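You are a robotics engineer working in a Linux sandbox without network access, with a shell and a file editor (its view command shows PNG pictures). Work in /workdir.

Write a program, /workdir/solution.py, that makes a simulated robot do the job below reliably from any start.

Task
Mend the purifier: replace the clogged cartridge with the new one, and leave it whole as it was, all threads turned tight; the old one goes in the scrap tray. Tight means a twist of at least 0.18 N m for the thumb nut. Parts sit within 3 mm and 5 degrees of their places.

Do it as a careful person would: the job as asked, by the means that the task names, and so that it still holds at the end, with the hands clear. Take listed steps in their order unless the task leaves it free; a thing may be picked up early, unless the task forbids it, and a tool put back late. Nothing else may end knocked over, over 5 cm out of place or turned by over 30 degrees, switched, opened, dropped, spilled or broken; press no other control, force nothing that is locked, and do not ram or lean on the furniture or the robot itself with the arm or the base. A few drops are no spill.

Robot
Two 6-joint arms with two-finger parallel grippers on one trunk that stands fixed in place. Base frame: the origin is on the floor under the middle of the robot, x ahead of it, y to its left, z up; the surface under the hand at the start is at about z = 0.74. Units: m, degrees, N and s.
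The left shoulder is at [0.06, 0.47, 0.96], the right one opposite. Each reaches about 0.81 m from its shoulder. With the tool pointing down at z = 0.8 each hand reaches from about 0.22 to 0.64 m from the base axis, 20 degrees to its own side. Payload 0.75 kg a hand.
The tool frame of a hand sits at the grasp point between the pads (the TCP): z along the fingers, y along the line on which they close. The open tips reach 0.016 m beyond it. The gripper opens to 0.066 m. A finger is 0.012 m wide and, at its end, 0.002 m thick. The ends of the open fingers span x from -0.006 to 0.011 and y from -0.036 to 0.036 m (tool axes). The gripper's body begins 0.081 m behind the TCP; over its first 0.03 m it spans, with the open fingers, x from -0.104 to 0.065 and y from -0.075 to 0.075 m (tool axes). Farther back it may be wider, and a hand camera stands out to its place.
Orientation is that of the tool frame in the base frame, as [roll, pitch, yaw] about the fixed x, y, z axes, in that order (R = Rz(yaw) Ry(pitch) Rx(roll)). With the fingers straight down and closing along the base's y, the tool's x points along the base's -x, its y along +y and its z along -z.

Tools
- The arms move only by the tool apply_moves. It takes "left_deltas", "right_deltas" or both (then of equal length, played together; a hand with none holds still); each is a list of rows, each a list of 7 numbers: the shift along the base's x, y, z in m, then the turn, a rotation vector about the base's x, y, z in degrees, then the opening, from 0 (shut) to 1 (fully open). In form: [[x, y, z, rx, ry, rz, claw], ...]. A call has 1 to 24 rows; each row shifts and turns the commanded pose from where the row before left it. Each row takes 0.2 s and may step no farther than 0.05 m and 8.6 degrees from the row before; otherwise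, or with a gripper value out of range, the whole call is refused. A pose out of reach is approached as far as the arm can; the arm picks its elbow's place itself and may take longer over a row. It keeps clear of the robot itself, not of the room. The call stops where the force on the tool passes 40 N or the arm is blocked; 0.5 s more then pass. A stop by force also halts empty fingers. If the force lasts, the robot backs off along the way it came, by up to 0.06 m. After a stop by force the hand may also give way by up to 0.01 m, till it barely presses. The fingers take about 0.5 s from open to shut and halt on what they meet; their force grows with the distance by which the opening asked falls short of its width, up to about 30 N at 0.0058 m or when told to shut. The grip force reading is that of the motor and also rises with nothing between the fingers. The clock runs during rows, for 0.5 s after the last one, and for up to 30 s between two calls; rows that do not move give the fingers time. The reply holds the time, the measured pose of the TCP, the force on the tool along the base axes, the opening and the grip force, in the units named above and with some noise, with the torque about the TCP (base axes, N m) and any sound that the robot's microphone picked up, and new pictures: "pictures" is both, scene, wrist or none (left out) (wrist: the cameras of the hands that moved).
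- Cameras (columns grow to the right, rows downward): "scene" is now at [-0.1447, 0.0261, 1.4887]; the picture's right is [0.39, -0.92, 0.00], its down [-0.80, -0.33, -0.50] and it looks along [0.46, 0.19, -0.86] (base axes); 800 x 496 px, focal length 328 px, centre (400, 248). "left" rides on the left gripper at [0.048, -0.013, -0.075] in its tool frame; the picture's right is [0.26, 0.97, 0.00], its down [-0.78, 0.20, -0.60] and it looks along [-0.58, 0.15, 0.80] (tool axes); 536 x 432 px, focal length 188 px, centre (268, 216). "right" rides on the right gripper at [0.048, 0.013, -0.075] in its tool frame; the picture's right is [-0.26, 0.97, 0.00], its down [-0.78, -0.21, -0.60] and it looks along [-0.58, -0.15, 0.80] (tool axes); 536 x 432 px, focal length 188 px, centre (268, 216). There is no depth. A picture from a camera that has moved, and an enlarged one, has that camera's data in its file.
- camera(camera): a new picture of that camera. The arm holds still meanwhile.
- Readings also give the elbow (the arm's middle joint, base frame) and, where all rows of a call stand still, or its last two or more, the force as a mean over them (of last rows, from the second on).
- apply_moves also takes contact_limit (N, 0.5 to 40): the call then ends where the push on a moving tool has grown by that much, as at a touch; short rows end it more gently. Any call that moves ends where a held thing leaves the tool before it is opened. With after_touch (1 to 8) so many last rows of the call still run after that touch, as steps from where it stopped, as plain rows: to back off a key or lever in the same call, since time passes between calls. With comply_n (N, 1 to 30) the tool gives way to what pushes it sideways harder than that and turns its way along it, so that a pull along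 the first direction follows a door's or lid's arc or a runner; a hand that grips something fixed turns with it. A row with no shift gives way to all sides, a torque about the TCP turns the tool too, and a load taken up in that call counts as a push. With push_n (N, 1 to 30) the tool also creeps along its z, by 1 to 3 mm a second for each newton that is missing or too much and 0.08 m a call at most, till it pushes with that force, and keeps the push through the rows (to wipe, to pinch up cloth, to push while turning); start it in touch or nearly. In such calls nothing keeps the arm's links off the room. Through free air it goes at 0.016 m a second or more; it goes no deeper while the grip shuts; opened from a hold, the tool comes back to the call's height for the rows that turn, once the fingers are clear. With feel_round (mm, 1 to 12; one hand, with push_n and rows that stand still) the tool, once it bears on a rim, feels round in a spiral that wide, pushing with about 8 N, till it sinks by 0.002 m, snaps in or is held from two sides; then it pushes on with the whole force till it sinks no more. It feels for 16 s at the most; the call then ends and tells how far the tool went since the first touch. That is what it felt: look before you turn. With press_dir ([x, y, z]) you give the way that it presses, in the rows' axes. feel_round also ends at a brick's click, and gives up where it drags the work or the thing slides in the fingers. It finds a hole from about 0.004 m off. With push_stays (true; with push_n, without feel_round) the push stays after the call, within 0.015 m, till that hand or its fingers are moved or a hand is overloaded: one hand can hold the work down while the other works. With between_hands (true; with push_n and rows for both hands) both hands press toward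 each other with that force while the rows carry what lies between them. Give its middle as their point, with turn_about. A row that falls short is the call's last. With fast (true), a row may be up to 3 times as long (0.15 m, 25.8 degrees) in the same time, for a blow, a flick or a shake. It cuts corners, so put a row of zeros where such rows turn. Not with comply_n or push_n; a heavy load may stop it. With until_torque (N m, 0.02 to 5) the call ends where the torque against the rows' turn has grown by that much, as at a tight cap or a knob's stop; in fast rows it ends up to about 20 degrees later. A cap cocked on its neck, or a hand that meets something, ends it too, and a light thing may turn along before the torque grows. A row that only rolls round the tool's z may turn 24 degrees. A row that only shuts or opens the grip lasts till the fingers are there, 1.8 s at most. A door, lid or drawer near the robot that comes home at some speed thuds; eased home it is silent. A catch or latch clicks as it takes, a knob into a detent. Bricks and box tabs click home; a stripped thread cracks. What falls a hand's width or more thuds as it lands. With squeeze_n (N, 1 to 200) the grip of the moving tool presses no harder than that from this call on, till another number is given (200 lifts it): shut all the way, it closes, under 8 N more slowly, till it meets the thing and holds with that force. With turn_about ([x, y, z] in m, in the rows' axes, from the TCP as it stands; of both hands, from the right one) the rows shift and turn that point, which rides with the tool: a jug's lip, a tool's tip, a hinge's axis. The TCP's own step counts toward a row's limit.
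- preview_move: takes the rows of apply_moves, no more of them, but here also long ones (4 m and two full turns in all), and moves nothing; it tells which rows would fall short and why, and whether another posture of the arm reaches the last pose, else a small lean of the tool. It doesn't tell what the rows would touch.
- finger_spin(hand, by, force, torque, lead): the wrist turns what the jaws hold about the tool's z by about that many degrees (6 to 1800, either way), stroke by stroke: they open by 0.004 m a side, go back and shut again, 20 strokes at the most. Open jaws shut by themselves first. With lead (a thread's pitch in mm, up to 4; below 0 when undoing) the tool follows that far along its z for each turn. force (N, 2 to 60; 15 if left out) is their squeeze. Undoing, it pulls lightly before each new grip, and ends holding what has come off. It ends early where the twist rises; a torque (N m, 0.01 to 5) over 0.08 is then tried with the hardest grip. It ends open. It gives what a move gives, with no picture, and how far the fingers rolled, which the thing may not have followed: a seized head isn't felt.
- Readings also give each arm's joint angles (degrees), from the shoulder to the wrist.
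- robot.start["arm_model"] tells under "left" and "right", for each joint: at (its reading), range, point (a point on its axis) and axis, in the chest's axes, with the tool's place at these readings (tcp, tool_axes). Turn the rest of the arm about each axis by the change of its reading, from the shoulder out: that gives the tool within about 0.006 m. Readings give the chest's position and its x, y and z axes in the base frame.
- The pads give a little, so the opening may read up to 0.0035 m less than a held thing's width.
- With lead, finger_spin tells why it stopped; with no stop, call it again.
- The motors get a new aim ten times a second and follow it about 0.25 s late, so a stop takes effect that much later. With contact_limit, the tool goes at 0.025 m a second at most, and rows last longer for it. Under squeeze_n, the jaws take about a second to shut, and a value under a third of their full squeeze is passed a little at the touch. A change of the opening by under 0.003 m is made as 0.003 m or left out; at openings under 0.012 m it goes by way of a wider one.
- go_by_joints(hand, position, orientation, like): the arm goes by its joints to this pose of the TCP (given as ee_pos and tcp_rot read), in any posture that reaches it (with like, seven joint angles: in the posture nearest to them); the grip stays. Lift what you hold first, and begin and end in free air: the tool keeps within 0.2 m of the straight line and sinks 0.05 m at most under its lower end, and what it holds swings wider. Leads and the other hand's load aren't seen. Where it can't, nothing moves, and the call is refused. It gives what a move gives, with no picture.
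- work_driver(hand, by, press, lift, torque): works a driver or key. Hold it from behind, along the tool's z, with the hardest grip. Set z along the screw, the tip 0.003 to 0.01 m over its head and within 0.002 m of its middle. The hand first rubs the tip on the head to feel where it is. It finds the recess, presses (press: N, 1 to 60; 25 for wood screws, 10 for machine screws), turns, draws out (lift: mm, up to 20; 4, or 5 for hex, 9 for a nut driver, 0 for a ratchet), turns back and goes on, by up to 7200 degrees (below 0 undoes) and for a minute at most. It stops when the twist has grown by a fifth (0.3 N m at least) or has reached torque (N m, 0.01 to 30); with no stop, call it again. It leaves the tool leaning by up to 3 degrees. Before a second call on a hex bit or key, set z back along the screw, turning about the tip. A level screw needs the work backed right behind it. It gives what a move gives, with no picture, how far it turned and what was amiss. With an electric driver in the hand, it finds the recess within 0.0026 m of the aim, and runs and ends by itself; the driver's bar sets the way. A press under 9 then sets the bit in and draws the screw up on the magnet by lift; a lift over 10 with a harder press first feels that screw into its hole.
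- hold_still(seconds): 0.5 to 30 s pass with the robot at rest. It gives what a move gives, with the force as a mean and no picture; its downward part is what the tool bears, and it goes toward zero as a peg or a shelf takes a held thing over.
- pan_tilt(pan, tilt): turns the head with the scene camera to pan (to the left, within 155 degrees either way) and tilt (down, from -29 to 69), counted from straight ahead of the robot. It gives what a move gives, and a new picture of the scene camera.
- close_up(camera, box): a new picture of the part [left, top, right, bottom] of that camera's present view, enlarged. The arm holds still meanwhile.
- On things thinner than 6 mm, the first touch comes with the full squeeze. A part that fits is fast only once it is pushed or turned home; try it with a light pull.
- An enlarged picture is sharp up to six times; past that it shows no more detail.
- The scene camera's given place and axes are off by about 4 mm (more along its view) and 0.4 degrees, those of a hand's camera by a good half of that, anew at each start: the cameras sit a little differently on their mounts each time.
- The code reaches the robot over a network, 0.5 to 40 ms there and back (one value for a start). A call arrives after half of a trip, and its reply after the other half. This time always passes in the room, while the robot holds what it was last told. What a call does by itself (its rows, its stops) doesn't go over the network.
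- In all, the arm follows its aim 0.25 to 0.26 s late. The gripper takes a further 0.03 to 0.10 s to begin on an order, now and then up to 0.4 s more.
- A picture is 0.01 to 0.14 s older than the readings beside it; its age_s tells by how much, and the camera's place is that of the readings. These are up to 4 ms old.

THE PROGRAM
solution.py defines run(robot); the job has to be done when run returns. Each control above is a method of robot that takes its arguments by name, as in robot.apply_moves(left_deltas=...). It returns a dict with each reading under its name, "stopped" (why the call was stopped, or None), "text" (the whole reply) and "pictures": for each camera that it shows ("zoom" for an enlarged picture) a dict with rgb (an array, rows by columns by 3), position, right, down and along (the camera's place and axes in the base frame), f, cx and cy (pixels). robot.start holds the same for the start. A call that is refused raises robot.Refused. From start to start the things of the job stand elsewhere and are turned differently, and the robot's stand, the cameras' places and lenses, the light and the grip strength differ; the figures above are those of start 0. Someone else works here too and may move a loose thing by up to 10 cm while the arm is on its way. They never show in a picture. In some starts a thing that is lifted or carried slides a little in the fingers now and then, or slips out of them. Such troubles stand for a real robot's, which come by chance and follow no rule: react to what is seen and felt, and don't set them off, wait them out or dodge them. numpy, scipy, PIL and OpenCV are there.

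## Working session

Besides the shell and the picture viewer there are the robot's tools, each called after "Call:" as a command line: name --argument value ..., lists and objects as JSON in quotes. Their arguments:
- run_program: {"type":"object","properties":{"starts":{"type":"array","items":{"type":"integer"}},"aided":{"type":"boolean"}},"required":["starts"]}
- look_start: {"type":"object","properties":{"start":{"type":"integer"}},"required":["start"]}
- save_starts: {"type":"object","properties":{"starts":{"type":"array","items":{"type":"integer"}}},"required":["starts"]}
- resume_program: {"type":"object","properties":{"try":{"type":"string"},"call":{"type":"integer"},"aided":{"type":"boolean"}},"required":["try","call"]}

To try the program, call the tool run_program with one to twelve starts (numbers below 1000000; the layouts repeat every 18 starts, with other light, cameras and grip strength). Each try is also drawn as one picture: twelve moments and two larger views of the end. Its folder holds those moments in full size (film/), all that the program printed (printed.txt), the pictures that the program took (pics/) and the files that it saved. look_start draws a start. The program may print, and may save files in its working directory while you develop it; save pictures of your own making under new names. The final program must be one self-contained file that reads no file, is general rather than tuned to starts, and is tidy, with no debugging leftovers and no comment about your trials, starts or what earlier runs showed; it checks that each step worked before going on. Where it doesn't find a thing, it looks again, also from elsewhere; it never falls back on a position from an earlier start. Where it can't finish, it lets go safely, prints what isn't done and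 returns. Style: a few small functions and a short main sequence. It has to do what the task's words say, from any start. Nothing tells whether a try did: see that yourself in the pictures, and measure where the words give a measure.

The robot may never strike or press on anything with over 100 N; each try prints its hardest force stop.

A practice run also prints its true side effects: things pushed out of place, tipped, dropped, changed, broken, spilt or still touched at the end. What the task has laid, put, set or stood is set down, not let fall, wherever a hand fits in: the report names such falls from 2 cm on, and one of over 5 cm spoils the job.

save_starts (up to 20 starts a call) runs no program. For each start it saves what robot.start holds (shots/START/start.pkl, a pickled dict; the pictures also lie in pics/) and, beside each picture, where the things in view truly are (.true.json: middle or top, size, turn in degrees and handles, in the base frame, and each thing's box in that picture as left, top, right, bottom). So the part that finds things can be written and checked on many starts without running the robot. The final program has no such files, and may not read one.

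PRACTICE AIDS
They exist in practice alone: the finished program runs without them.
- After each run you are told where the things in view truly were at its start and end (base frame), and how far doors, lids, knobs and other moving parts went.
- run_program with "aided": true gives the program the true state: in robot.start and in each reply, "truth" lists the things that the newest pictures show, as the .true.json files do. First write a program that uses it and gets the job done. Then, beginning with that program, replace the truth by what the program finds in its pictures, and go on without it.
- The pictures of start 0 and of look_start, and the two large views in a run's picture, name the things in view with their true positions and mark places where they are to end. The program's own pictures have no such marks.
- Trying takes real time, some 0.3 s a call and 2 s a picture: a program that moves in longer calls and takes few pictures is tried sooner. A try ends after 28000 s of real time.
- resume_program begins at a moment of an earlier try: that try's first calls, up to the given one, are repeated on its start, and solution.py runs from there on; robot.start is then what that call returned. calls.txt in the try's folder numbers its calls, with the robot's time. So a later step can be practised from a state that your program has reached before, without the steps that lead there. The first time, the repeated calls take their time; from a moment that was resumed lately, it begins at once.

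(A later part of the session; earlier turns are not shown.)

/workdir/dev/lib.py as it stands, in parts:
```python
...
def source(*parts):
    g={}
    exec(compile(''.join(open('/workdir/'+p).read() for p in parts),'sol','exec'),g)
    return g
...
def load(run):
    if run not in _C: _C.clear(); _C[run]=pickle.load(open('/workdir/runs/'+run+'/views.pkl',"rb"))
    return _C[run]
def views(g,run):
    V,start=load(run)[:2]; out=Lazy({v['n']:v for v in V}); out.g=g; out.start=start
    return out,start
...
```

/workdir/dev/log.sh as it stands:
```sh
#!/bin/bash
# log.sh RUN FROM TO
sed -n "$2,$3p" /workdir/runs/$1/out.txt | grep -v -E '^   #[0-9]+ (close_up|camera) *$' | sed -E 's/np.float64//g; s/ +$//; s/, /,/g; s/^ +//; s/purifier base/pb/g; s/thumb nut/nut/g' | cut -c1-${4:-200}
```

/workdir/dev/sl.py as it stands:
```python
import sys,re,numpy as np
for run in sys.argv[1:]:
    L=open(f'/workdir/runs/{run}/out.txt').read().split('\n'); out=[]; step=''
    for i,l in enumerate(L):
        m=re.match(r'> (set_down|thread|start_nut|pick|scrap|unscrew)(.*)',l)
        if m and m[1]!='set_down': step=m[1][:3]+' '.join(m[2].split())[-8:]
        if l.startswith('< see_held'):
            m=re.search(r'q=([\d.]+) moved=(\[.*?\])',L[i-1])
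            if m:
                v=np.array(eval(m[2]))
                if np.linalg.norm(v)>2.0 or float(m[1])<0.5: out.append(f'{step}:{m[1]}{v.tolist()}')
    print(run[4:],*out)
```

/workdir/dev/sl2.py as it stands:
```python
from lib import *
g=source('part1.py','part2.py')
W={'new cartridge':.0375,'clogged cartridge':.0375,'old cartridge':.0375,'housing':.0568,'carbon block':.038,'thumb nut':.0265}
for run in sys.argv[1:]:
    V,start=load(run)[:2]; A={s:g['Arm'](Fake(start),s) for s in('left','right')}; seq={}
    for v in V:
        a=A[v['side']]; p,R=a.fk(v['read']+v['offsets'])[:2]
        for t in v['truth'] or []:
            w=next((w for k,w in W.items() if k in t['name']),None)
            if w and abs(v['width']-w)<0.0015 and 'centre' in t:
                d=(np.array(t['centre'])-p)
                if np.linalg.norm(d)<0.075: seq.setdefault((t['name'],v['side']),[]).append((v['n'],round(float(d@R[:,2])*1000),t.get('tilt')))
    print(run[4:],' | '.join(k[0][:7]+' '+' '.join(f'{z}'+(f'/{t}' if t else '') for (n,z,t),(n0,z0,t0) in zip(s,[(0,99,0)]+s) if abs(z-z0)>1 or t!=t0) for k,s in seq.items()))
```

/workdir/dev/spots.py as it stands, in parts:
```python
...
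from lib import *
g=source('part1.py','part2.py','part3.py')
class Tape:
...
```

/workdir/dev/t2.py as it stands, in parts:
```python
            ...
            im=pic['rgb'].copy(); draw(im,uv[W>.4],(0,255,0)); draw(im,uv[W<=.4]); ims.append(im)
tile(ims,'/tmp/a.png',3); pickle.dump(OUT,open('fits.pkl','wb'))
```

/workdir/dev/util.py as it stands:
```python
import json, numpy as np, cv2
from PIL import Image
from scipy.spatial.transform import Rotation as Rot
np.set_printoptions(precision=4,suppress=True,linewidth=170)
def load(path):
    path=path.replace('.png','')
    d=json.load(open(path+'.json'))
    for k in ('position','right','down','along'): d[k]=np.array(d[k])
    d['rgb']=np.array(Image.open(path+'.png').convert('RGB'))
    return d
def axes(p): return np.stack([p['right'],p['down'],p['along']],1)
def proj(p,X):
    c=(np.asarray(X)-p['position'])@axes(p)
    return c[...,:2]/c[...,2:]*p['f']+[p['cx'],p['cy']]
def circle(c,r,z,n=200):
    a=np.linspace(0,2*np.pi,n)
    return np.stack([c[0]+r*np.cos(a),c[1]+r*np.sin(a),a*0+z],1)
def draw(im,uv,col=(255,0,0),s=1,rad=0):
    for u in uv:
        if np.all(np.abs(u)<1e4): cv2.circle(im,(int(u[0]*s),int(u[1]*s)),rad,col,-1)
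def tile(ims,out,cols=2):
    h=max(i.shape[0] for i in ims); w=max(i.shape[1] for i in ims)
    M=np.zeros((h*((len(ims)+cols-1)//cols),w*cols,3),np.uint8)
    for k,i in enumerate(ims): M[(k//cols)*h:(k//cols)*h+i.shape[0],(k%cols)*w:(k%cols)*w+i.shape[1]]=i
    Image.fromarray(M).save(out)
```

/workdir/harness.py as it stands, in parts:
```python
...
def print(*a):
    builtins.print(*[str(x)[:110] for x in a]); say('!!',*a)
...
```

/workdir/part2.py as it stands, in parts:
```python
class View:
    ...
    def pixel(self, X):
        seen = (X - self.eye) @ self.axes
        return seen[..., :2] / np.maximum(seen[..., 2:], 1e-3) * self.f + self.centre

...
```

```bash
cd /workdir/dev; python sl.py $(cd ../runs; ls -d 012_* 014_* 019_* 020_* 021_*) | cut -c1-330
```

```text
start108 uns:0.59[3.4, -0.7, 0.9] picing ring:0.77[-0.6, 0.2, 2.5] scrartridge:0.55[2.9, 0.9, -1.6] stahumb nut:0.61[1.2, -0.3, 1.8]
start109 picing ring:0.87[-1.8, -0.3, 1.9] scrartridge:0.47[1.0, -0.1, 0.1] stahumb nut:0.56[-0.2, 0.8, 2.3]
start110 picartridge:0.46[-0.2, 2.0, -0.5] uns:0.58[1.4, -2.1, 1.3] picing ring:0.82[-1.3, 0.3, 2.6] thrartridge:0.53[2.6, -0.3, 0.0] thr its lid:0.70[-3.0, -2.2, 0.3] thr its lid:0.37[-1.0, -0.4, 2.9]
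start111 uns:0.48[2.0, -3.0, -4.2] scrartridge:0.69[3.4, 1.4, -0.8] thrartridge:0.70[-2.1, -0.8, -0.4]
start112
start113 stahumb nut:0.57[-1.8, 1.0, 1.6]
start114 picartridge:0.60[2.0, 1.7, -2.6] uns:0.61[-0.9, -1.3, 2.8] picing ring:0.86[-0.8, 0.5, 2.3] thring ring:0.34[0.4, -0.5, -4.1] thring ring:0.35[-0.1, 0.1, -3.8] thring ring:0.35[0.5, -0.8, -4.2] thring ring:0.32[-0.5, 0.1, -3.8] thring ring:0.33[9.4, -13.0, -7.2] thring ring:0.34[9.5, -13.2, -7.0] thring ring:0.33[8.0, -
start115 picing ring:0.79[-1.2, 0.3, 2.1] scrartridge:0.63[1.6, 0.8, -0.9] thring ring:0.79[0.4, -0.6, -1.9] thring ring:0.41[1.0, -1.4, -2.2] thring ring:0.33[1.2, -1.4, -4.4] stahumb nut:0.61[-1.9, -1.1, 1.5]
start116
start117 picartridge:0.68[2.6, -0.4, 0.4] uns:0.61[1.1, 0.1, 1.8] picing ring:0.82[-1.0, -0.4, 2.1] scrartridge:0.56[1.2, -0.2, 1.6] thring ring:0.86[1.1, 1.9, -1.8] thring ring:0.59[0.5, 1.6, -1.9] thr its lid:0.38[-0.2, 0.3, 2.6] stahumb nut:0.56[-0.8, 2.1, 1.3]
start118 uns:0.63[2.1, -2.5, 0.3] picing ring:0.83[-1.2, -0.4, 2.0] scrartridge:0.45[1.2, -0.5, -0.3] thr its lid:0.74[2.4, -0.7, -2.3] stahumb nut:0.59[0.5, -2.1, 0.3]
start119
start120 uns:0.63[2.8, 2.4, -1.0] scrartridge:0.61[4.0, 1.6, -0.5] stahumb nut:0.61[1.7, -0.3, 1.3] stahumb nut:0.60[2.0, -0.1, 0.1]
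start121 uns:0.65[8.6, -4.7, -0.9] stahumb nut:0.62[0.2, -2.0, 2.0]
start122 uns:0.58[-1.4, -1.7, -1.2] stahumb nut:0.61[-2.2, 0.0, 2.0]
start123 picartridge:0.63[3.1, -0.5, -1.6] uns:0.61[4.1, -1.0, -2.3] scrartridge:0.80[2.0, 0.2, -0.7] thrartridge:0.53[1.9, -0.6, -0.9] thron block:0.68[2.2, -0.2, -0.0] stahumb nut:0.58[1.0, -1.9, 2.1]
start124 uns:0.56[-1.9, 0.8, -0.4] pic its lid:0.73[-1.7, -1.6, -0.1] thrartridge:0.65[-0.9, -0.2, -5.6] stahumb nut:0.66[-1.4, 1.9, 0.1]
start125 uns:0.60[1.1, -2.4, -1.4] pic its lid:0.74[0.9, -1.9, 0.4] stahumb nut:0.59[-1.6, -1.7, 1.9] stahumb nut:0.61[-1.1, -1.9, 1.5] stahumb nut:0.47[-1.6, -0.5, -0.6]
start127 picartridge:0.71[2.6, -0.5, -0.9] uns:0.60[4.0, 1.8, -1.2] scrartridge:0.53[3.8, 0.0, -0.6] stahumb nut:0.58[1.6, -1.3, 1.9] stahumb nut:0.62[1.7, -0.8, 0.7] stahumb nut:0.63[1.9, -0.8, 0.2]
start128 picartridge:0.55[3.3, -0.1, -0.4] uns:0.59[1.7, 1.3, -0.1] stahumb nut:0.54[-0.0, 2.0, 1.8]
start130 picartridge:0.68[1.5, -1.4, 0.3] uns:0.60[-1.4, -2.2, 1.0] stahumb nut:0.59[-2.0, -0.5, 0.8]
start134 picartridge:0.60[-1.3, -0.2, -2.1] uns:0.57[-1.9, 2.1, -0.5] pic its lid:0.79[-1.9, -0.7, -0.3] scrartridge:0.63[2.2, 1.3, 0.3] thrartridge:0.80[-3.4, 0.9, -0.0] thrartridge:0.83[-3.1, 1.1, 0.3] thron block:0.69[-3.2, 1.0, 0.3] thr its lid:0.80[0.3, -0.2, -2.3] stahumb nut:0.63[-0.9, 3.4, 1.2] stahumb nut:0.63[-0.4, 2.6
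start135 picartridge:0.68[3.1, -0.7, -1.8] uns:0.59[-0.3, -2.1, -0.3] scrartridge:0.59[2.7, -0.3, -0.0] thring ring:0.85[-0.4, -1.6, -1.2] stahumb nut:0.56[1.5, -1.2, 2.2] stahumb nut:0.43[1.8, -1.5, 0.7] stahumb nut:0.41[1.6, -2.0, -2.8] stahumb nut:0.43[1.6, -2.0, -2.7] stahumb nut:0.40[0.9, -1.9, -0.1] stahumb nut:0.41[0.9, -
start137 uns:0.60[3.1, 2.2, -0.5]
start126 uns:0.63[3.0, -2.0, 0.6] pic its lid:0.69[1.9, -0.7, -0.1] thring ring:0.79[1.1, 0.2, -2.1] thr its lid:0.43[0.0, 1.1, 0.9] stahumb nut:0.59[2.8, -2.2, 1.8]
start129 stahumb nut:0.57[-1.5, 1.3, 1.1]
start131 uns:0.59[4.0, -0.2, -0.3] stahumb nut:0.56[1.3, -1.5, 1.7]
start132
start133 uns:0.64[2.5, -0.7, 1.9] scrartridge:0.84[2.4, -0.1, -1.2] thring ring:0.83[1.9, 0.7, -0.2] stahumb nut:0.58[2.0, -3.3, 3.3]
start134 picartridge:0.65[0.4, -1.1, -2.3] uns:0.58[-0.9, 2.6, 0.1] pic its lid:0.78[-2.1, 1.6, -0.1] picon block:0.88[-0.0, 0.7, 1.9] thrartridge:0.78[-4.0, 0.4, 0.3] thron block:0.71[-3.5, 0.4, 0.2] stahumb nut:0.62[-1.0, 3.1, 1.0]
start136 uns:0.54[-2.4, 0.4, 1.2] scrartridge:0.59[2.0, 1.1, -0.0] thrartridge:0.53[1.5, -2.0, -1.0] stahumb nut:0.59[-1.6, 1.1, 1.6]
start137 uns:0.61[3.1, 1.4, -1.1] scrartridge:0.65[3.2, 0.9, 0.7] thrartridge:0.56[2.2, -0.3, -0.6] stahumb nut:0.58[1.7, -0.4, 1.5]
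start138 uns:0.59[3.2, -2.1, -1.7] scrartridge:0.60[2.0, 0.2, -2.0] thrartridge:0.73[-0.2, 0.0, -3.4] stahumb nut:0.60[-0.0, -3.7, -4.1] stahumb nut:0.57[0.1, -1.9, 0.9]
start139 uns:0.57[2.4, -1.8, 0.0] scrartridge:0.72[1.9, 0.2, -1.7] thrartridge:0.76[-2.4, -0.4, -0.4] stahumb nut:0.62[0.4, -3.1, 0.3]
start140 stahumb nut:0.58[0.2, 1.2, 1.7]
start141 picartridge:0.62[3.3, -0.3, -0.5] uns:0.60[2.3, -1.7, -0.6] thrartridge:0.55[3.2, -0.9, -0.8] stahumb nut:0.53[-0.2, -2.7, 2.3] stahumb nut:0.55[0.8, -2.7, 1.4]
start117 picartridge:0.70[2.6, -0.2, 0.3] stahumb nut:0.54[-1.0, 1.9, 1.7]
start126 uns:0.60[3.3, -2.4, 0.8] stahumb nut:0.61[2.5, -1.3, 0.3] stahumb nut:0.60[2.4, -1.4, -0.3]
start137 uns:0.62[3.1, 0.7, -1.0] scrartridge:0.72[3.0, 0.9, -0.1] thrartridge:0.57[2.0, 0.1, -0.5] stahumb nut:0.58[1.7, 0.1, 1.4] stahumb nut:0.63[2.0, -1.1, 0.4] stahumb nut:0.63[2.2, -0.7, 0.1] stahumb nut:0.62[2.4, -0.8, 0.3]
start139 uns:0.60[2.2, -0.8, -0.3] scrartridge:0.72[3.1, 1.4, -0.8] thrartridge:0.63[-0.6, 0.5, -3.4] stahumb nut:0.61[0.3, -2.8, 4.1]
start142 picartridge:0.67[3.6, -0.1, -2.7] uns:0.62[1.5, 2.6, 1.5] scrartridge:0.78[1.9, 0.6, 0.6] thr its lid:0.83[0.6, -0.0, -2.0] stahumb nut:0.62[2.0, 0.6, 1.1]
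start143 uns:0.61[1.4, 2.2, -0.3] scrartridge:0.56[3.2, 0.7, 0.7] thrartridge:0.60[2.2, 0.6, -0.9]
start144 uns:0.62[0.6, -2.1, 1.6] scrartridge:0.59[2.0, 0.2, -1.2] thr its lid:0.80[2.1, -0.0, 0.3] stahumb nut:0.58[0.7, -3.7, 1.3]
start145 uns:0.56[-0.9, -2.0, -0.2] stahumb nut:0.61[-2.9, -1.5, 1.9] stahumb nut:0.61[-2.1, 0.1, 0.2]
start146 picartridge:0.68[2.5, -0.0, -0.1] uns:0.66[-0.7, 2.2, 0.3] stahumb nut:0.57[-0.8, 1.6, 2.6]
start147 uns:0.56[-1.2, 2.1, 0.2] stahumb nut:0.63[-0.5, 2.4, 1.2] stahumb nut:0.60[-0.5, 2.6, 0.4]
start149 uns:0.60[0.4, -2.5, 0.1] stahumb nut:0.58[-0.8, -3.1, 1.8]
start155
start148 picartridge:0.67[2.3, -0.5, -2.0] uns:0.58[2.1, 1.5, 0.8] picing ring:0.81[1.9, -1.2, -0.7] scrartridge:0.51[3.8, -0.1, -4.5]
start150 picartridge:0.62[3.1, 0.7, -1.3] uns:0.55[1.0, -1.4, 2.3] scrartridge:0.53[-1.7, -1.7, -2.8] thring ring:0.83[2.1, -0.2, -0.9] stahumb nut:0.54[1.7, 1.1, 1.7] stahumb nut:0.57[2.1, 0.8, 1.6] stahumb nut:0.46[1.9, 0.7, 0.5]
start152
start154 uns:0.56[-1.7, 2.5, 2.3] scrartridge:0.58[2.8, 1.4, 0.7] stahumb nut:0.61[-0.5, 2.8, 1.6]
start156 uns:0.59[2.0, 2.8, -1.0] scrartridge:0.61[3.3, 2.1, 0.6] thrartridge:0.58[3.1, 0.6, -1.2] stahumb nut:0.58[1.2, 0.7, 2.3]
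start157 uns:0.58[2.1, -1.5, 0.9] picing ring:0.86[-1.1, 0.1, 2.0] scrartridge:0.78[1.9, 0.5, -1.4] stahumb nut:0.63[-0.3, -2.7, 2.4]
start158 stahumb nut:0.58[-1.2, 0.7, 2.2]
start159 uns:0.53[-0.6, -2.4, 0.6] stahumb nut:0.56[-1.2, -1.9, 2.5]
start160 uns:0.66[-2.8, -0.7, 0.3] scrartridge:0.54[1.7, 1.9, -1.0] stahumb nut:0.60[-2.0, 0.3, 1.4]
start162 uns:0.62[3.4, 1.2, 1.9] scrartridge:0.71[2.4, 0.7, 0.0] stahumb nut:0.47[2.5, -0.8, 0.4] stahumb nut:0.49[2.3, -0.6, 0.4] stahumb nut:0.47[1.7, 0.0, -0.0] stahumb nut:0.48[2.8, -0.7, 0.7]
start163 picartridge:0.73[2.7, -0.4, -1.4] uns:0.61[4.1, 1.0, -0.7] scrartridge:0.77[2.1, -0.6, -0.8] thrartridge:0.73[2.7, -0.7, -0.1] thring ring:0.83[1.7, 0.2, -1.3] stahumb nut:0.56[1.1, -1.8, 2.8]
start173 scrartridge:0.66[1.4, 1.0, -1.7] thring ring:0.85[0.2, -0.1, -2.4] stahumb nut:0.61[-1.8, -1.5, -1.9] stahumb nut:0.60[-2.1, -1.6, 1.2]
```

```bash
cd /workdir; for r in 010_start3 012_start111 020_start155 021_start148 021_start152 021_start162; do echo $r; n=$(grep -n 'slipped' runs/$r/out.txt | head -1 | cut -d: -f1); dev/log.sh $r $((n-5)) $((n-1)) 250; done; cd dev; python - <<'E'
from lib import *
for run,n in (('021_start152',233),('021_start162',618),('021_start148',319)):
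    t=load(run)[2]; print(t[n][2]['text'][:420]); print(np.array(t[n][1]['left_deltas']).round(3)[:9])
E
```

```text
010_start3
< grip_nut ([2.2,-3.2,3.5],[0.9,-1.2,141.0],[('pb',[0.326,0.019,0.811],-52.0,0),('nut',[0.322,0.025,0.885],81.0,0)])
#103 t=138.7 l p=[295.1,-5.1,170.6] F=[-0.6,-0.5,-0.9] Mz=0.0 j4=63.8 j7=141.7 w=0.0  stopped in row 14 (left hand): the held thing left the tool; the commanded pose is now the measured one
#104 t=140.0 l p=[304.0,-1.5,179.8] F=[-2.9,5.7,0.0] Mz=-0.03 j4=60.1 j7=144.5 w=0.0
> set_down  left
#105 t=141.0 l p=[309.6,0.9,190.4] F=[1.2,-1.9,-1.6] Mz=-0.02 j4=58.1 j7=144.5 w=0.0
012_start111
#375 t=454.9 l p=[322.9,19.6,164.1] F=[2.7,-4.4,-0.2] Mz=-0.01 j4=65.7 j7=61.0 w=0.032
#376 t=455.8 l p=[322.5,19.4,164.0] F=[-1.7,3.1,5.3] Mz=-0.02 j4=65.8 j7=61.0 w=0.032
#377 t=456.7 l p=[322.6,19.5,163.7] F=[-1.5,0.9,13.1] Mz=0.04 j4=66.0 j7=61.0 w=0.032
< lower (52.3,[318.9,20.6,89.6],[3.7,0.1,21.7])
#378 t=457.8 l p=[323.7,19.1,170.9] F=[0.6,-1.3,-2.0] Mz=0.01 j4=64.5 j7=61.0 w=0.0  stopped in row 2 (left hand): the held thing left the tool; the commanded pose is now the measured one
020_start155
#251 t=336.2 l p=[364.1,29.9,167.4] F=[1.5,-0.9,-3.3] Mz=0.0 j4=58.4 j7=42.8 w=0.032
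> set_down  left
#252 t=337.6 l p=[364.0,30.0,182.7] F=[0.8,-0.6,-3.2] Mz=0.01 j4=56.5 j7=42.7 w=0.032
#253 t=338.4 l p=[363.7,30.5,182.9] F=[0.1,-0.2,0.0] Mz=-0.01 j4=56.5 j7=42.7 w=0.032 {'position': [0.35663191353464685,0.01786709252827512,0.9340021163432501],'like': [58.0,39.6,0.0,56.5,-3.4,83.1,42.7],'orientation': [179.01182907736933,4.008911369
#254 t=341.0 l p=[272.4,255.1,188.2] F=[0.0,0.2,-0.6] Mz=-0.03 j4=122.6 j7=44.1 w=0.0  stopped in row 8 (left hand): the held thing left the tool; the commanded pose is now the measured one  [('heard','thud')]
021_start148
#316 t=433.2 l p=[483.8,77.1,167.0] F=[1.2,0.4,-3.2] Mz=0.05 j4=58.2 j7=-20.6 w=0.0319
> set_down  left
#317 t=434.6 l p=[483.5,77.2,177.6] F=[1.1,-0.7,-2.6] Mz=0.0 j4=56.8 j7=-20.5 w=0.0319
#318 t=435.3 l p=[484.3,77.4,179.4] F=[2.2,-1.2,0.9] Mz=-0.02 j4=56.6 j7=-20.5 w=0.0319 {'position': [0.4876986459042424,0.08337685748647675,0.9284163069548312],'like': [40.9,40.4,0.0,56.8,3.8,72.3,-20.5],'orientation': [179.38292178241937,12.5119141
#319 t=437.7 l p=[303.4,177.9,187.0] F=[0.6,0.1,0.2] Mz=0.01 j4=115.0 j7=-3.6 w=0.0  stopped in row 7 (left hand): the held thing left the tool; the commanded pose is now the measured one  [('heard','thud')]
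021_start152
< comes_away True
> set_down  left
#231 t=320.7 l p=[423.3,98.1,187.1] F=[1.2,-0.8,-2.1] Mz=-0.04 j4=62.7 j7=157.1 w=0.027
#232 t=321.4 l p=[423.7,97.9,187.5] F=[1.2,-1.3,-0.1] Mz=0.01 j4=62.7 j7=157.1 w=0.027 {'position': [0.4150765979449776,0.10430356013096317,0.9346077341201426],'like': [46.9,36.0,0.0,62.7,-2.5,85.3,157.1],'orientation': [-178.6097496478061,3.32044355
#233 t=323.6 l p=[440.5,154.5,186.4] F=[-0.5,-0.2,-0.8] Mz=0.03 j4=72.8 j7=117.7 w=0.0  stopped in row 6 (left hand): the held thing left the tool; the commanded pose is now the measured one  [('heard','thud')]
021_start162
< take ([0.7,0.0,21.8],[1.9,-0.0,-1000.0])
#617 t=703.4 l p=[309.2,420.9,53.2] F=[-1.1,0.3,-3.7] Mz=0.01 j4=141.1 j7=-0.5 w=0.0262
> start_nut  nut
> over_rod
#618 t=704.9 l p=[307.2,420.7,189.0] F=[0.5,-0.9,-2.8] Mz=0.0 j4=131.2 j7=-0.4 w=0.0  stopped in row 5 (left hand): the held thing left the tool; the commanded pose is now the measured one
clock: 323.6
left_ee_pos: [0.4299, 0.162, 0.9229]
left_tcp_rot: [177.8, 4.1, -103.8]
left_wrist_force: [-0.5, -0.2, -0.8]
left_moment: [-0.05, -0.02, 0.03]
left_width: 0.0
left_grasp_force: 23.3
left_joint angles: [40.9, 30.2, 0.0, 72.8, -2.6, 80.8, 117.7]
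left_elbow: [0.2132, 0.3381, 1.189]
right_ee_pos: [0.2773, -0.3451, 1.0622]
right_tcp_rot: [-176.9, 1.9, -176.4]
right_wrist_force: [-0.1, -0.4, 2.0]
right_moment:
[[ 0.004  0.011  0.005 -0.524 -0.119 -6.346  0.   ]
 [ 0.003  0.01  -0.     0.077  0.387 -6.284  0.   ]
 [ 0.003  0.01  -0.     0.07   0.389 -6.28   0.   ]
 [ 0.003  0.01  -0.     0.062  0.391 -6.278  0.   ]
 [ 0.003  0.01  -0.     0.055  0.393 -6.275  0.   ]
 [ 0.003  0.01  -0.     0.066  0.38  -6.277  0.   ]
 [ 0.003  0.01  -0.     0.041  0.398 -6.271  0.   ]
 [ 0.003  0.01  -0.     0.033  0.399 -6.268  0.   ]
 [ 0.003  0.01  -0.     0.025  0.4   -6.267  0.   ]]
clock: 704.9
left_ee_pos: [0.3087, 0.4218, 0.9285]
left_tcp_rot: [176.8, 0.2, 164.5]
left_wrist_force: [0.5, -0.9, -2.8]
left_moment: [-0.04, -0.09, 0.0]
left_width: 0.0
left_grasp_force: 25.9
left_joint angles: [13.5, -13.9, 0.0, 131.2, -3.6, 62.6, -0.4]
left_elbow: [0.0461, 0.4731, 1.2659]
right_ee_pos: [0.2697, -0.3495, 1.0694]
right_tcp_rot: [-177.9, 0.0, 178.6]
right_wrist_force: [-1.1, 0.2, 0.0]
right_moment: [
[[-0.001  0.001  0.037  0.512 -0.34   0.218  0.   ]
 [-0.001  0.001  0.034  0.32  -0.091  0.346  0.   ]
 [-0.001  0.001  0.034  0.259 -0.075  0.374  0.   ]
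 [-0.001  0.001  0.034  0.195 -0.058  0.462  0.   ]
 [ 0.     0.     0.     0.     0.     0.     0.   ]
 [ 0.     0.     0.     0.     0.     0.     0.   ]
 [ 0.     0.     0.     0.     0.     0.     0.   ]]
clock: 437.7
left_ee_pos: [0.3046, 0.1839, 0.9254]
left_tcp_rot: [179.3, 11.2, 126.9]
left_wrist_force: [0.6, 0.1, 0.2]
left_moment: [0.02, 0.08, 0.01]
left_width: 0.0
left_grasp_force: 25.4
left_joint angles: [49.5, 2.1, 0.0, 115.0, 0.0, 51.7, -3.6]
left_elbow: [0.106, 0.4168, 1.258]
right_ee_pos: [0.2783, -0.3304, 1.0665]
right_tcp_rot: [175.4, 0.7, 178.5]
right_wrist_force: [-0.4, 0.7, 0.1]
right_moment: [0.03, -0
[[-0.03   0.017  0.007 -0.278 -0.543  1.465  0.   ]
 [-0.031  0.017 -0.     0.052  0.084  1.396  0.   ]
 [-0.031  0.017 -0.     0.026  0.068  1.325  0.   ]
 [-0.031  0.017 -0.    -0.005  0.059  1.255  0.   ]
 [-0.031  0.017 -0.    -0.039  0.058  1.186  0.   ]
 [-0.031  0.017 -0.    -0.076  0.066  1.12   0.   ]
 [ 0.     0.     0.     0.     0.     0.     0.   ]
 [ 0.     0.     0.     0.     0.     0.     0.   ]
 [ 0.     0.     0.     0.     0.     0.     0.   ]]
```

```bash
cd /workdir/dev; python sl2.py $(cd ../runs; ls -d 012_* 014_* 019_* 020_* 021_*) | sed 's/new car/new/g; s/clogged/old/g; s/clear h/hou/g; s/housing/lid/g; s/carbon /blk/g; s/thumb n/nut/g' | cut -c1-250
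```

```text
start108 nut 16 13/1 | hou 55 56/1 57 | lid 3 4/1 5 | blk 11 12/1 13 12/2 | old 27/178 | new 28 28/1
start109 new 27/180 27/179 27/180 | nut 12 12/1 11 | hou 54 | lid 2 | blk 9 12 13/1 13 | old 25/177 25/178
start110 new 29/177 25/180 26/178 | nut 9/1 13/3 13/2 | hou 52 55/1 54/1 | lid 0 3/1 3 3/1 -3/12 | blk 10/1 11 11/1 | old 26/6 26
start111 nut 14/7 | hou 58 | lid 6 | blk 11 | old 27/177 27/178 | new 26/1 26
start112 
start113 nut 13/1 14 | hou 54 56 | lid 2 4 | blk 11 13/1 | old 24/179 24/180 | new 27/1 28 27/1 26/2 26/1 27/2 27/1 27/2
start114 new 27/178 25/179 25/180 25/179 | nut 11/1 14/1 | hou 52/1 53 53/1 | lid 1/1 2 1/1 0/4 3/1 | blk 7/1 11/1 11 | old 25/12 23/1
start115 nut 8 12/1 12 | hou 55 53 52/1 | lid 3 1 0/1 | blk 9/1 11 11/1 | old 26/179 | new 26 25/1
start116 
start117 new 23/179 28/179 27/180 | lid 26 52 -9 2 2/1 1 -4/23 -4/22 | hou 43 54 54/1 53 54/2 53/1 | blk 12/1 11 | nut 11/1 12
start118 nut 12/1 | hou 54 55/1 55 58/1 | lid 2 3/1 3 6/2 | blk 9 12/2 12/1 12 12/1 | old 27/177 | new 27 27/1
start119 
start120 nut 17 15/1 15 15/1 | hou 52 56/1 56 | lid 1 5/1 5 | blk 11 13/1 13 | old 25/179 | new 27/1 27
start121 hou 55/1 55 | lid 3/1 3 | blk 11/1 12 | old 27/178 | new 27 27/1 | nut 13/1
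start122 nut 13/1 14/2 14/1 | hou 53 56/1 57 | lid 1 4/1 5 | blk 12/1 12 | old 23/178 23/179 | new 27 28/1
start123 new 26/179 25/178 | lid 26 55 -9 2 | hou 43 53 | blk 11/1 10 | nut 13/3 13/2
start124 new 27/179 31/178 31/179 31/180 30/179 | nut 19 15/1 | hou 54 56/1 56 55/1 | lid 2 4/1 4 3/1 | blk 9/1 12/1 11 11/1 | old 24/179
start125 nut 14/1 12/2 12/1 12/2 12/3 10/10 11/11 | hou 55/1 55 | lid 3/1 3 | blk 9 11/1 | old 28/179 | new 26/1 27/2
start127 new 26/180 25/179 26/180 | nut 12 12/2 11/1 11 | hou 55/1 56 56/1 | lid 3/1 4 4/1 | blk 9 9/1 | old 26/180 25/179
start128 new 25/179 26/178 26/179 | nut 16 12/1 11 11/1 11/2 | hou 54 53/1 53 53/1 | lid 3 1/1 1 2/1 | blk 8/1 11/1 | old 23/5 22
start130 new 24 25/1 25/2 25/1 | nut 19 14/2 13/1 | hou 53 51/1 52 | lid 2 0/1 1 | blk 10 13 12/1 | old 25/179 26/178
start134 new 27/176 26/179 27/180 | lid 27 56 -8 7/1 7 | hou 44 62/1 62 | blk 13/1 | nut 16 16/1
start135 new 27/179 26/180 25/179 | lid 25 52 -7 3/1 3 | hou 45 55/1 55 | blk 12/1 12 | nut 14 14/1 14/15 13/16 17/18 16/19 16/18 16/19 16/18 16/19 17/18 16/19 16/18 17/19 18/13 17/15 18/12 18/13 18/11 18/12 17/11 18/12
start137 nut 15/1 | hou 52 | lid 0 | blk 9 | old 25/1
start126 nut 13 19/2 19/1 | hou 54 54/1 54 | lid 2 2/1 2 -5/14 -5/13 | blk 10 12 12/1 | old 25/179 25/180 | new 27 27/1
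start129 nut 16 15/1 | hou 55 54/1 55 | lid 3 2/1 3 | blk 11 10/1 | old 26/179 | new 27
start131 nut 14/1 12/1 | hou 53 54/1 | lid 1 2/1 | blk 9 | old 28/179 | new 25
start132 new 26/179 25/180 25/179 24/179 | nut 15 14/1 | hou 51/1 52 | lid 1/1 1 | blk 9 10/1 | old 25/12 22
start133 nut 13/1 11 | hou 54/1 53 | lid 2/1 1 | blk 11/1 11 | old 26/179 | new 26 26/1
start134 new 28/180 26/179 26/180 | nut 17/1 16 | hou 56 | lid 4 | blk 12/1 12 | old 26/180 26/179
start136 nut 15/1 12/1 | hou 53 55 | lid 1 3 | blk 10/1 11 | old 25/179 25/180 | new 26 26/1 26/2
start137 nut 15 12/1 | hou 53/1 55/1 | lid 1/1 3/1 | blk 10 11/1 10 | old 23/179 | new 24 25/1 25/2
start138 nut 16 17/1 18 16 16/1 | hou 53/1 55/1 54 | lid 1/1 3/1 2 | blk 9 | old 27/178 27/179 | new 28/1 28
start139 nut 17 16/1 | hou 55 | lid 3 | blk 12 | old 27/179 | new 25/1 26 25/1
start140 nut 12 | hou 54 | lid 2 | blk 8 8/1 9 8/1 | old 22/179 | new 25
start141 new 25/179 24/180 24/179 25/178 | nut 15/1 13/1 13 13/1 12/3 12/2 | hou 53 52/1 53 | lid 1 1/1 1 | blk 10/1 10 11/1 10 | old 26/180 27/179
start117 new 25/180 | nut 15 13/1 | hou 54 | lid 2 | blk 10 13 | old 25
start126 nut 13 19/1 19/2 19/1 19 | hou 54 | lid 2 | blk 11 10/1 | old 26/179 | new 27/1 27 27/1
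start137 nut 16 14/1 13 12 13/1 | hou 54/1 53 | lid 2/1 1 | blk 11 9 | old 25/179 | new 24/1 24/2
start139 nut 16 11 11/1 | hou 54 54/1 54 | lid 2 2/1 2 | blk 11 | old 28/178 | new 28/1
start142 new 27/179 25/180 25/179 | nut 16/1 13/1 14 | hou 53 59/1 | lid 1 5 | blk 10 10/1 | old 26/180
start143 nut 14/1 | hou 54/1 55 54/1 | lid 2/1 3 2/1 | blk 9 9/1 | old 25/180 | new 26/1 26/2
start144 nut 12/1 18 | hou 53 54/1 54 54/1 | lid 1 2/1 2 2/1 | blk 10 | old 28/179 29/180 | new 27/1 26 26/1
start145 new 24/180 | lid 25 57 -9 0 | hou 43 52 | blk 9 | nut 11/1
start146 new 26/179 26/178 26/179 | lid 29 60 -6 2 | hou 46 54 | blk 10/2 10/1 | nut 13/1
start147 nut 16/1 15 15/1 | hou 55 56/1 56 | lid 3 4/1 4 | blk 11 | old 25/179 25/180 | new 26/1 26 26/1
start149 nut 13 11/1 11 | hou 53/1 55 | lid 1/1 3 | blk 10 | old 26/179 | new 24
start155 nut 14/1 | hou 54 52 | lid 2 0 | blk 9 | old 26/179 27/180 | new 25 25/2
start148 new 27/1 25 | nut 11 14 14/1 14 | hou 43/1 43 | lid -7/1 -7 | blk 11 9 | old 24/180 28/179
start150 new 24/179 26/180 26/179 | lid 30 62 -5 -7/1 -7 | hou 46 43/1 43 | blk 12/4 13 | nut 14/1 13/3
start152 new 28/180
start154 nut 12 12/1 11 | hou 45/1 45 | lid -7/1 -7 | blk 10 11/1 11 | old 25/179 23/179 | new 26/1
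start156 nut 16 13/1 | hou 43 | lid -9 | blk 11 10/1 | old 23/179 | new 25 25/2
start157 nut 15/1 13/1 | hou 44 45/1 | lid -8 -7/1 | blk 11 11/1 | old 28/179 | new 26 27/1
start158 nut 13/1 13 | hou 45 | lid -7 | blk 10 11/1 10 11/1 | old 21/179 | new 26 26/1
start159 new 25/179 | lid 26 57 -8 | hou 44 42 | blk 10 | nut 12
start160 new 26/179 24/180 24/179 | nut 14 13/1 | hou 43/1 44 | lid -9/1 -8 | blk 10/1 11 | old 27/180
start162 nut 13 10/179 10/180 9/179 8/178 9/179 | hou 42 44/1 44 45/1 | lid -10 -8/1 -8 -7/1 | blk 9/1 11 11/1 11 | old 24/179 | new 25 25/1 24/2 25
start163 new 25/179 25/180 | nut 13/1 | hou 45/1 45 44/1 | lid -7/1 -7 -8/1 | blk 10 | old 25/179
start173 nut 12/1 16/1 15 11/1 | hou 42/1 41 | lid -10/1 -11 | blk 8 9/1 9 9/2 | old 27/179 | new 23 23/1 23/2 22/1 22/2 23/1
```

```bash
cd /workdir/dev; cat util.py | head -40; python - <<'E'
from lib import *
g=source('part1.py','part2.py','part3.py')
ims=[]
def crop(w,p,r=0.028,size=400):
    uv=w.pixel(np.array(p)); s=r*w.f/((np.array(p)-w.eye)@w.axes[:,2])
    M=np.array([[size/(2*s),0,size/2-uv[0]*size/(2*s)],[0,size/(2*s),size/2-uv[1]*size/(2*s)]])
    im=cv2.warpAffine(w.rgb,M,(size,size),flags=cv2.INTER_CUBIC); cv2.putText(im,str(w.n),(5,25),0,0.8,(255,255,0),2); return im
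V,_=views(g,'021_start162')
for n in (607,609): ims.append(crop(V[n],[.3085,.421,.748]))
for n in (625,630,632,643): ims.append(crop(V[n],[.3505,.405,.748] if n<640 else [.5104,.1956,.912]))
V,_=views(g,'021_start152')
print([t for t in V[240].truth if 'nut' in t['name']])
for n in (239,240): ims.append(crop(V[n],[.4915,.161,.753],0.05))
ims.append(cv2.resize(V[239].rgb,(400,400)))
cv2.imwrite('/tmp/a.png',np.vstack([np.hstack(ims[i:i+3]) for i in (0,3,6)])[...,::-1])
E
```

```text
import json, numpy as np, cv2
from PIL import Image
from scipy.spatial.transform import Rotation as Rot
np.set_printoptions(precision=4,suppress=True,linewidth=170)
def load(path):
    path=path.replace('.png','')
    d=json.load(open(path+'.json'))
    for k in ('position','right','down','along'): d[k]=np.array(d[k])
    d['rgb']=np.array(Image.open(path+'.png').convert('RGB'))
    return d
def axes(p): return np.stack([p['right'],p['down'],p['along']],1)
def proj(p,X):
    c=(np.asarray(X)-p['position'])@axes(p)
    return c[...,:2]/c[...,2:]*p['f']+[p['cx'],p['cy']]
def circle(c,r,z,n=200):
    a=np.linspace(0,2*np.pi,n)
    return np.stack([c[0]+r*np.cos(a),c[1]+r*np.sin(a),a*0+z],1)
def draw(im,uv,col=(255,0,0),s=1,rad=0):
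    for u in uv:
        if np.all(np.abs(u)<1e4): cv2.circle(im,(int(u[0]*s),int(u[1]*s)),rad,col,-1)
def tile(ims,out,cols=2):
    h=max(i.shape[0] for i in ims); w=max(i.shape[1] for i in ims)
    M=np.zeros((h*((len(ims)+cols-1)//cols),w*cols,3),np.uint8)
    for k,i in enumerate(ims): M[(k//cols)*h:(k//cols)*h+i.shape[0],(k%cols)*w:(k%cols)*w+i.shape[1]]=i
    Image.fromarray(M).save(out)
[{'name': 'thumb nut', 'centre': [0.417, 0.097, 0.879], 'size': [0.028, 0.028, 0.015], 'yaw': -24.0, 'tilt': 0, 'foot_top_z': [0.872, 0.887]}]
```

View /tmp/a.png

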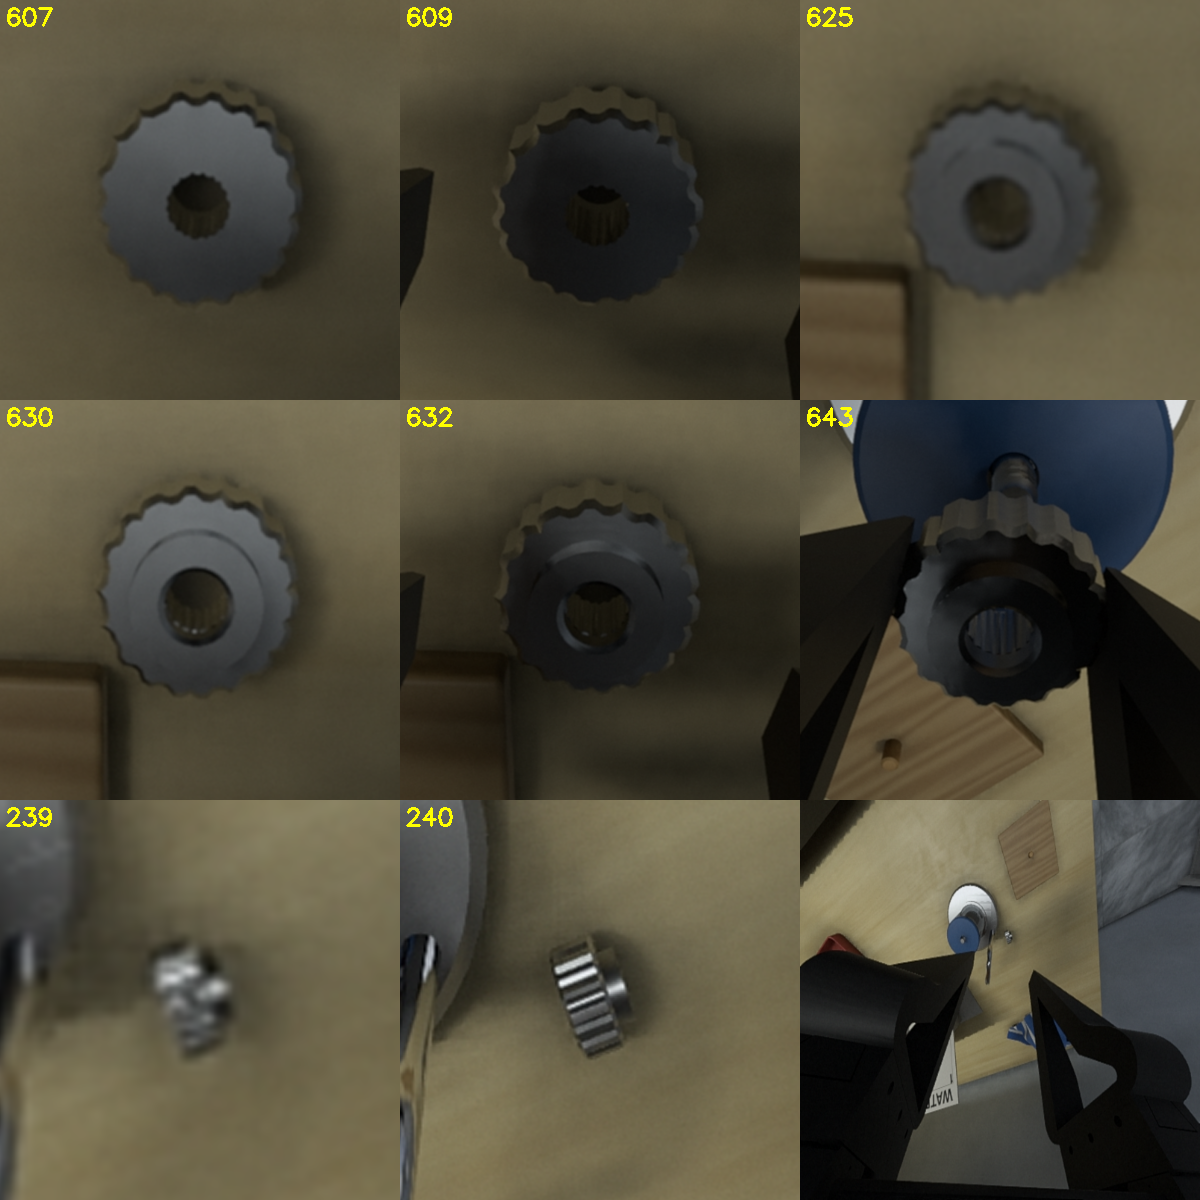

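```bash
cd /workdir/dev; python - <<'E'
from lib import *
st=load('021_start152')[1]
for s in ('left','right'): print(s,st['arm_model'][s]['range'])
import glob
fs=['../runs/021_start152/film/06_175s.png','../runs/021_start152/film/05_132s.png','../runs/021_start152/film/07_222s.png','../runs/021_start162/film/05_239s.png']
ims=[cv2.resize(cv2.convertScaleAbs(cv2.imread(f),alpha=2.2)[0:230,150:450],None,fx=2,fy=2,interpolation=cv2.INTER_CUBIC) for f in fs]
cv2.imwrite('/tmp/a.png',np.vstack([np.hstack(ims[:2]),np.hstack(ims[2:])]))
E
```

```text
left [[-175.0, 175.0], [-104.0, 70.0], [0.0, 0.0], [2.0, 178.0], [-175.0, 175.0], [-105.0, 126.0], [-175.0, 175.0]]
right [[-175.0, 175.0], [-104.0, 70.0], [0.0, 0.0], [2.0, 178.0], [-175.0, 175.0], [-105.0, 126.0], [-175.0, 175.0]]
```

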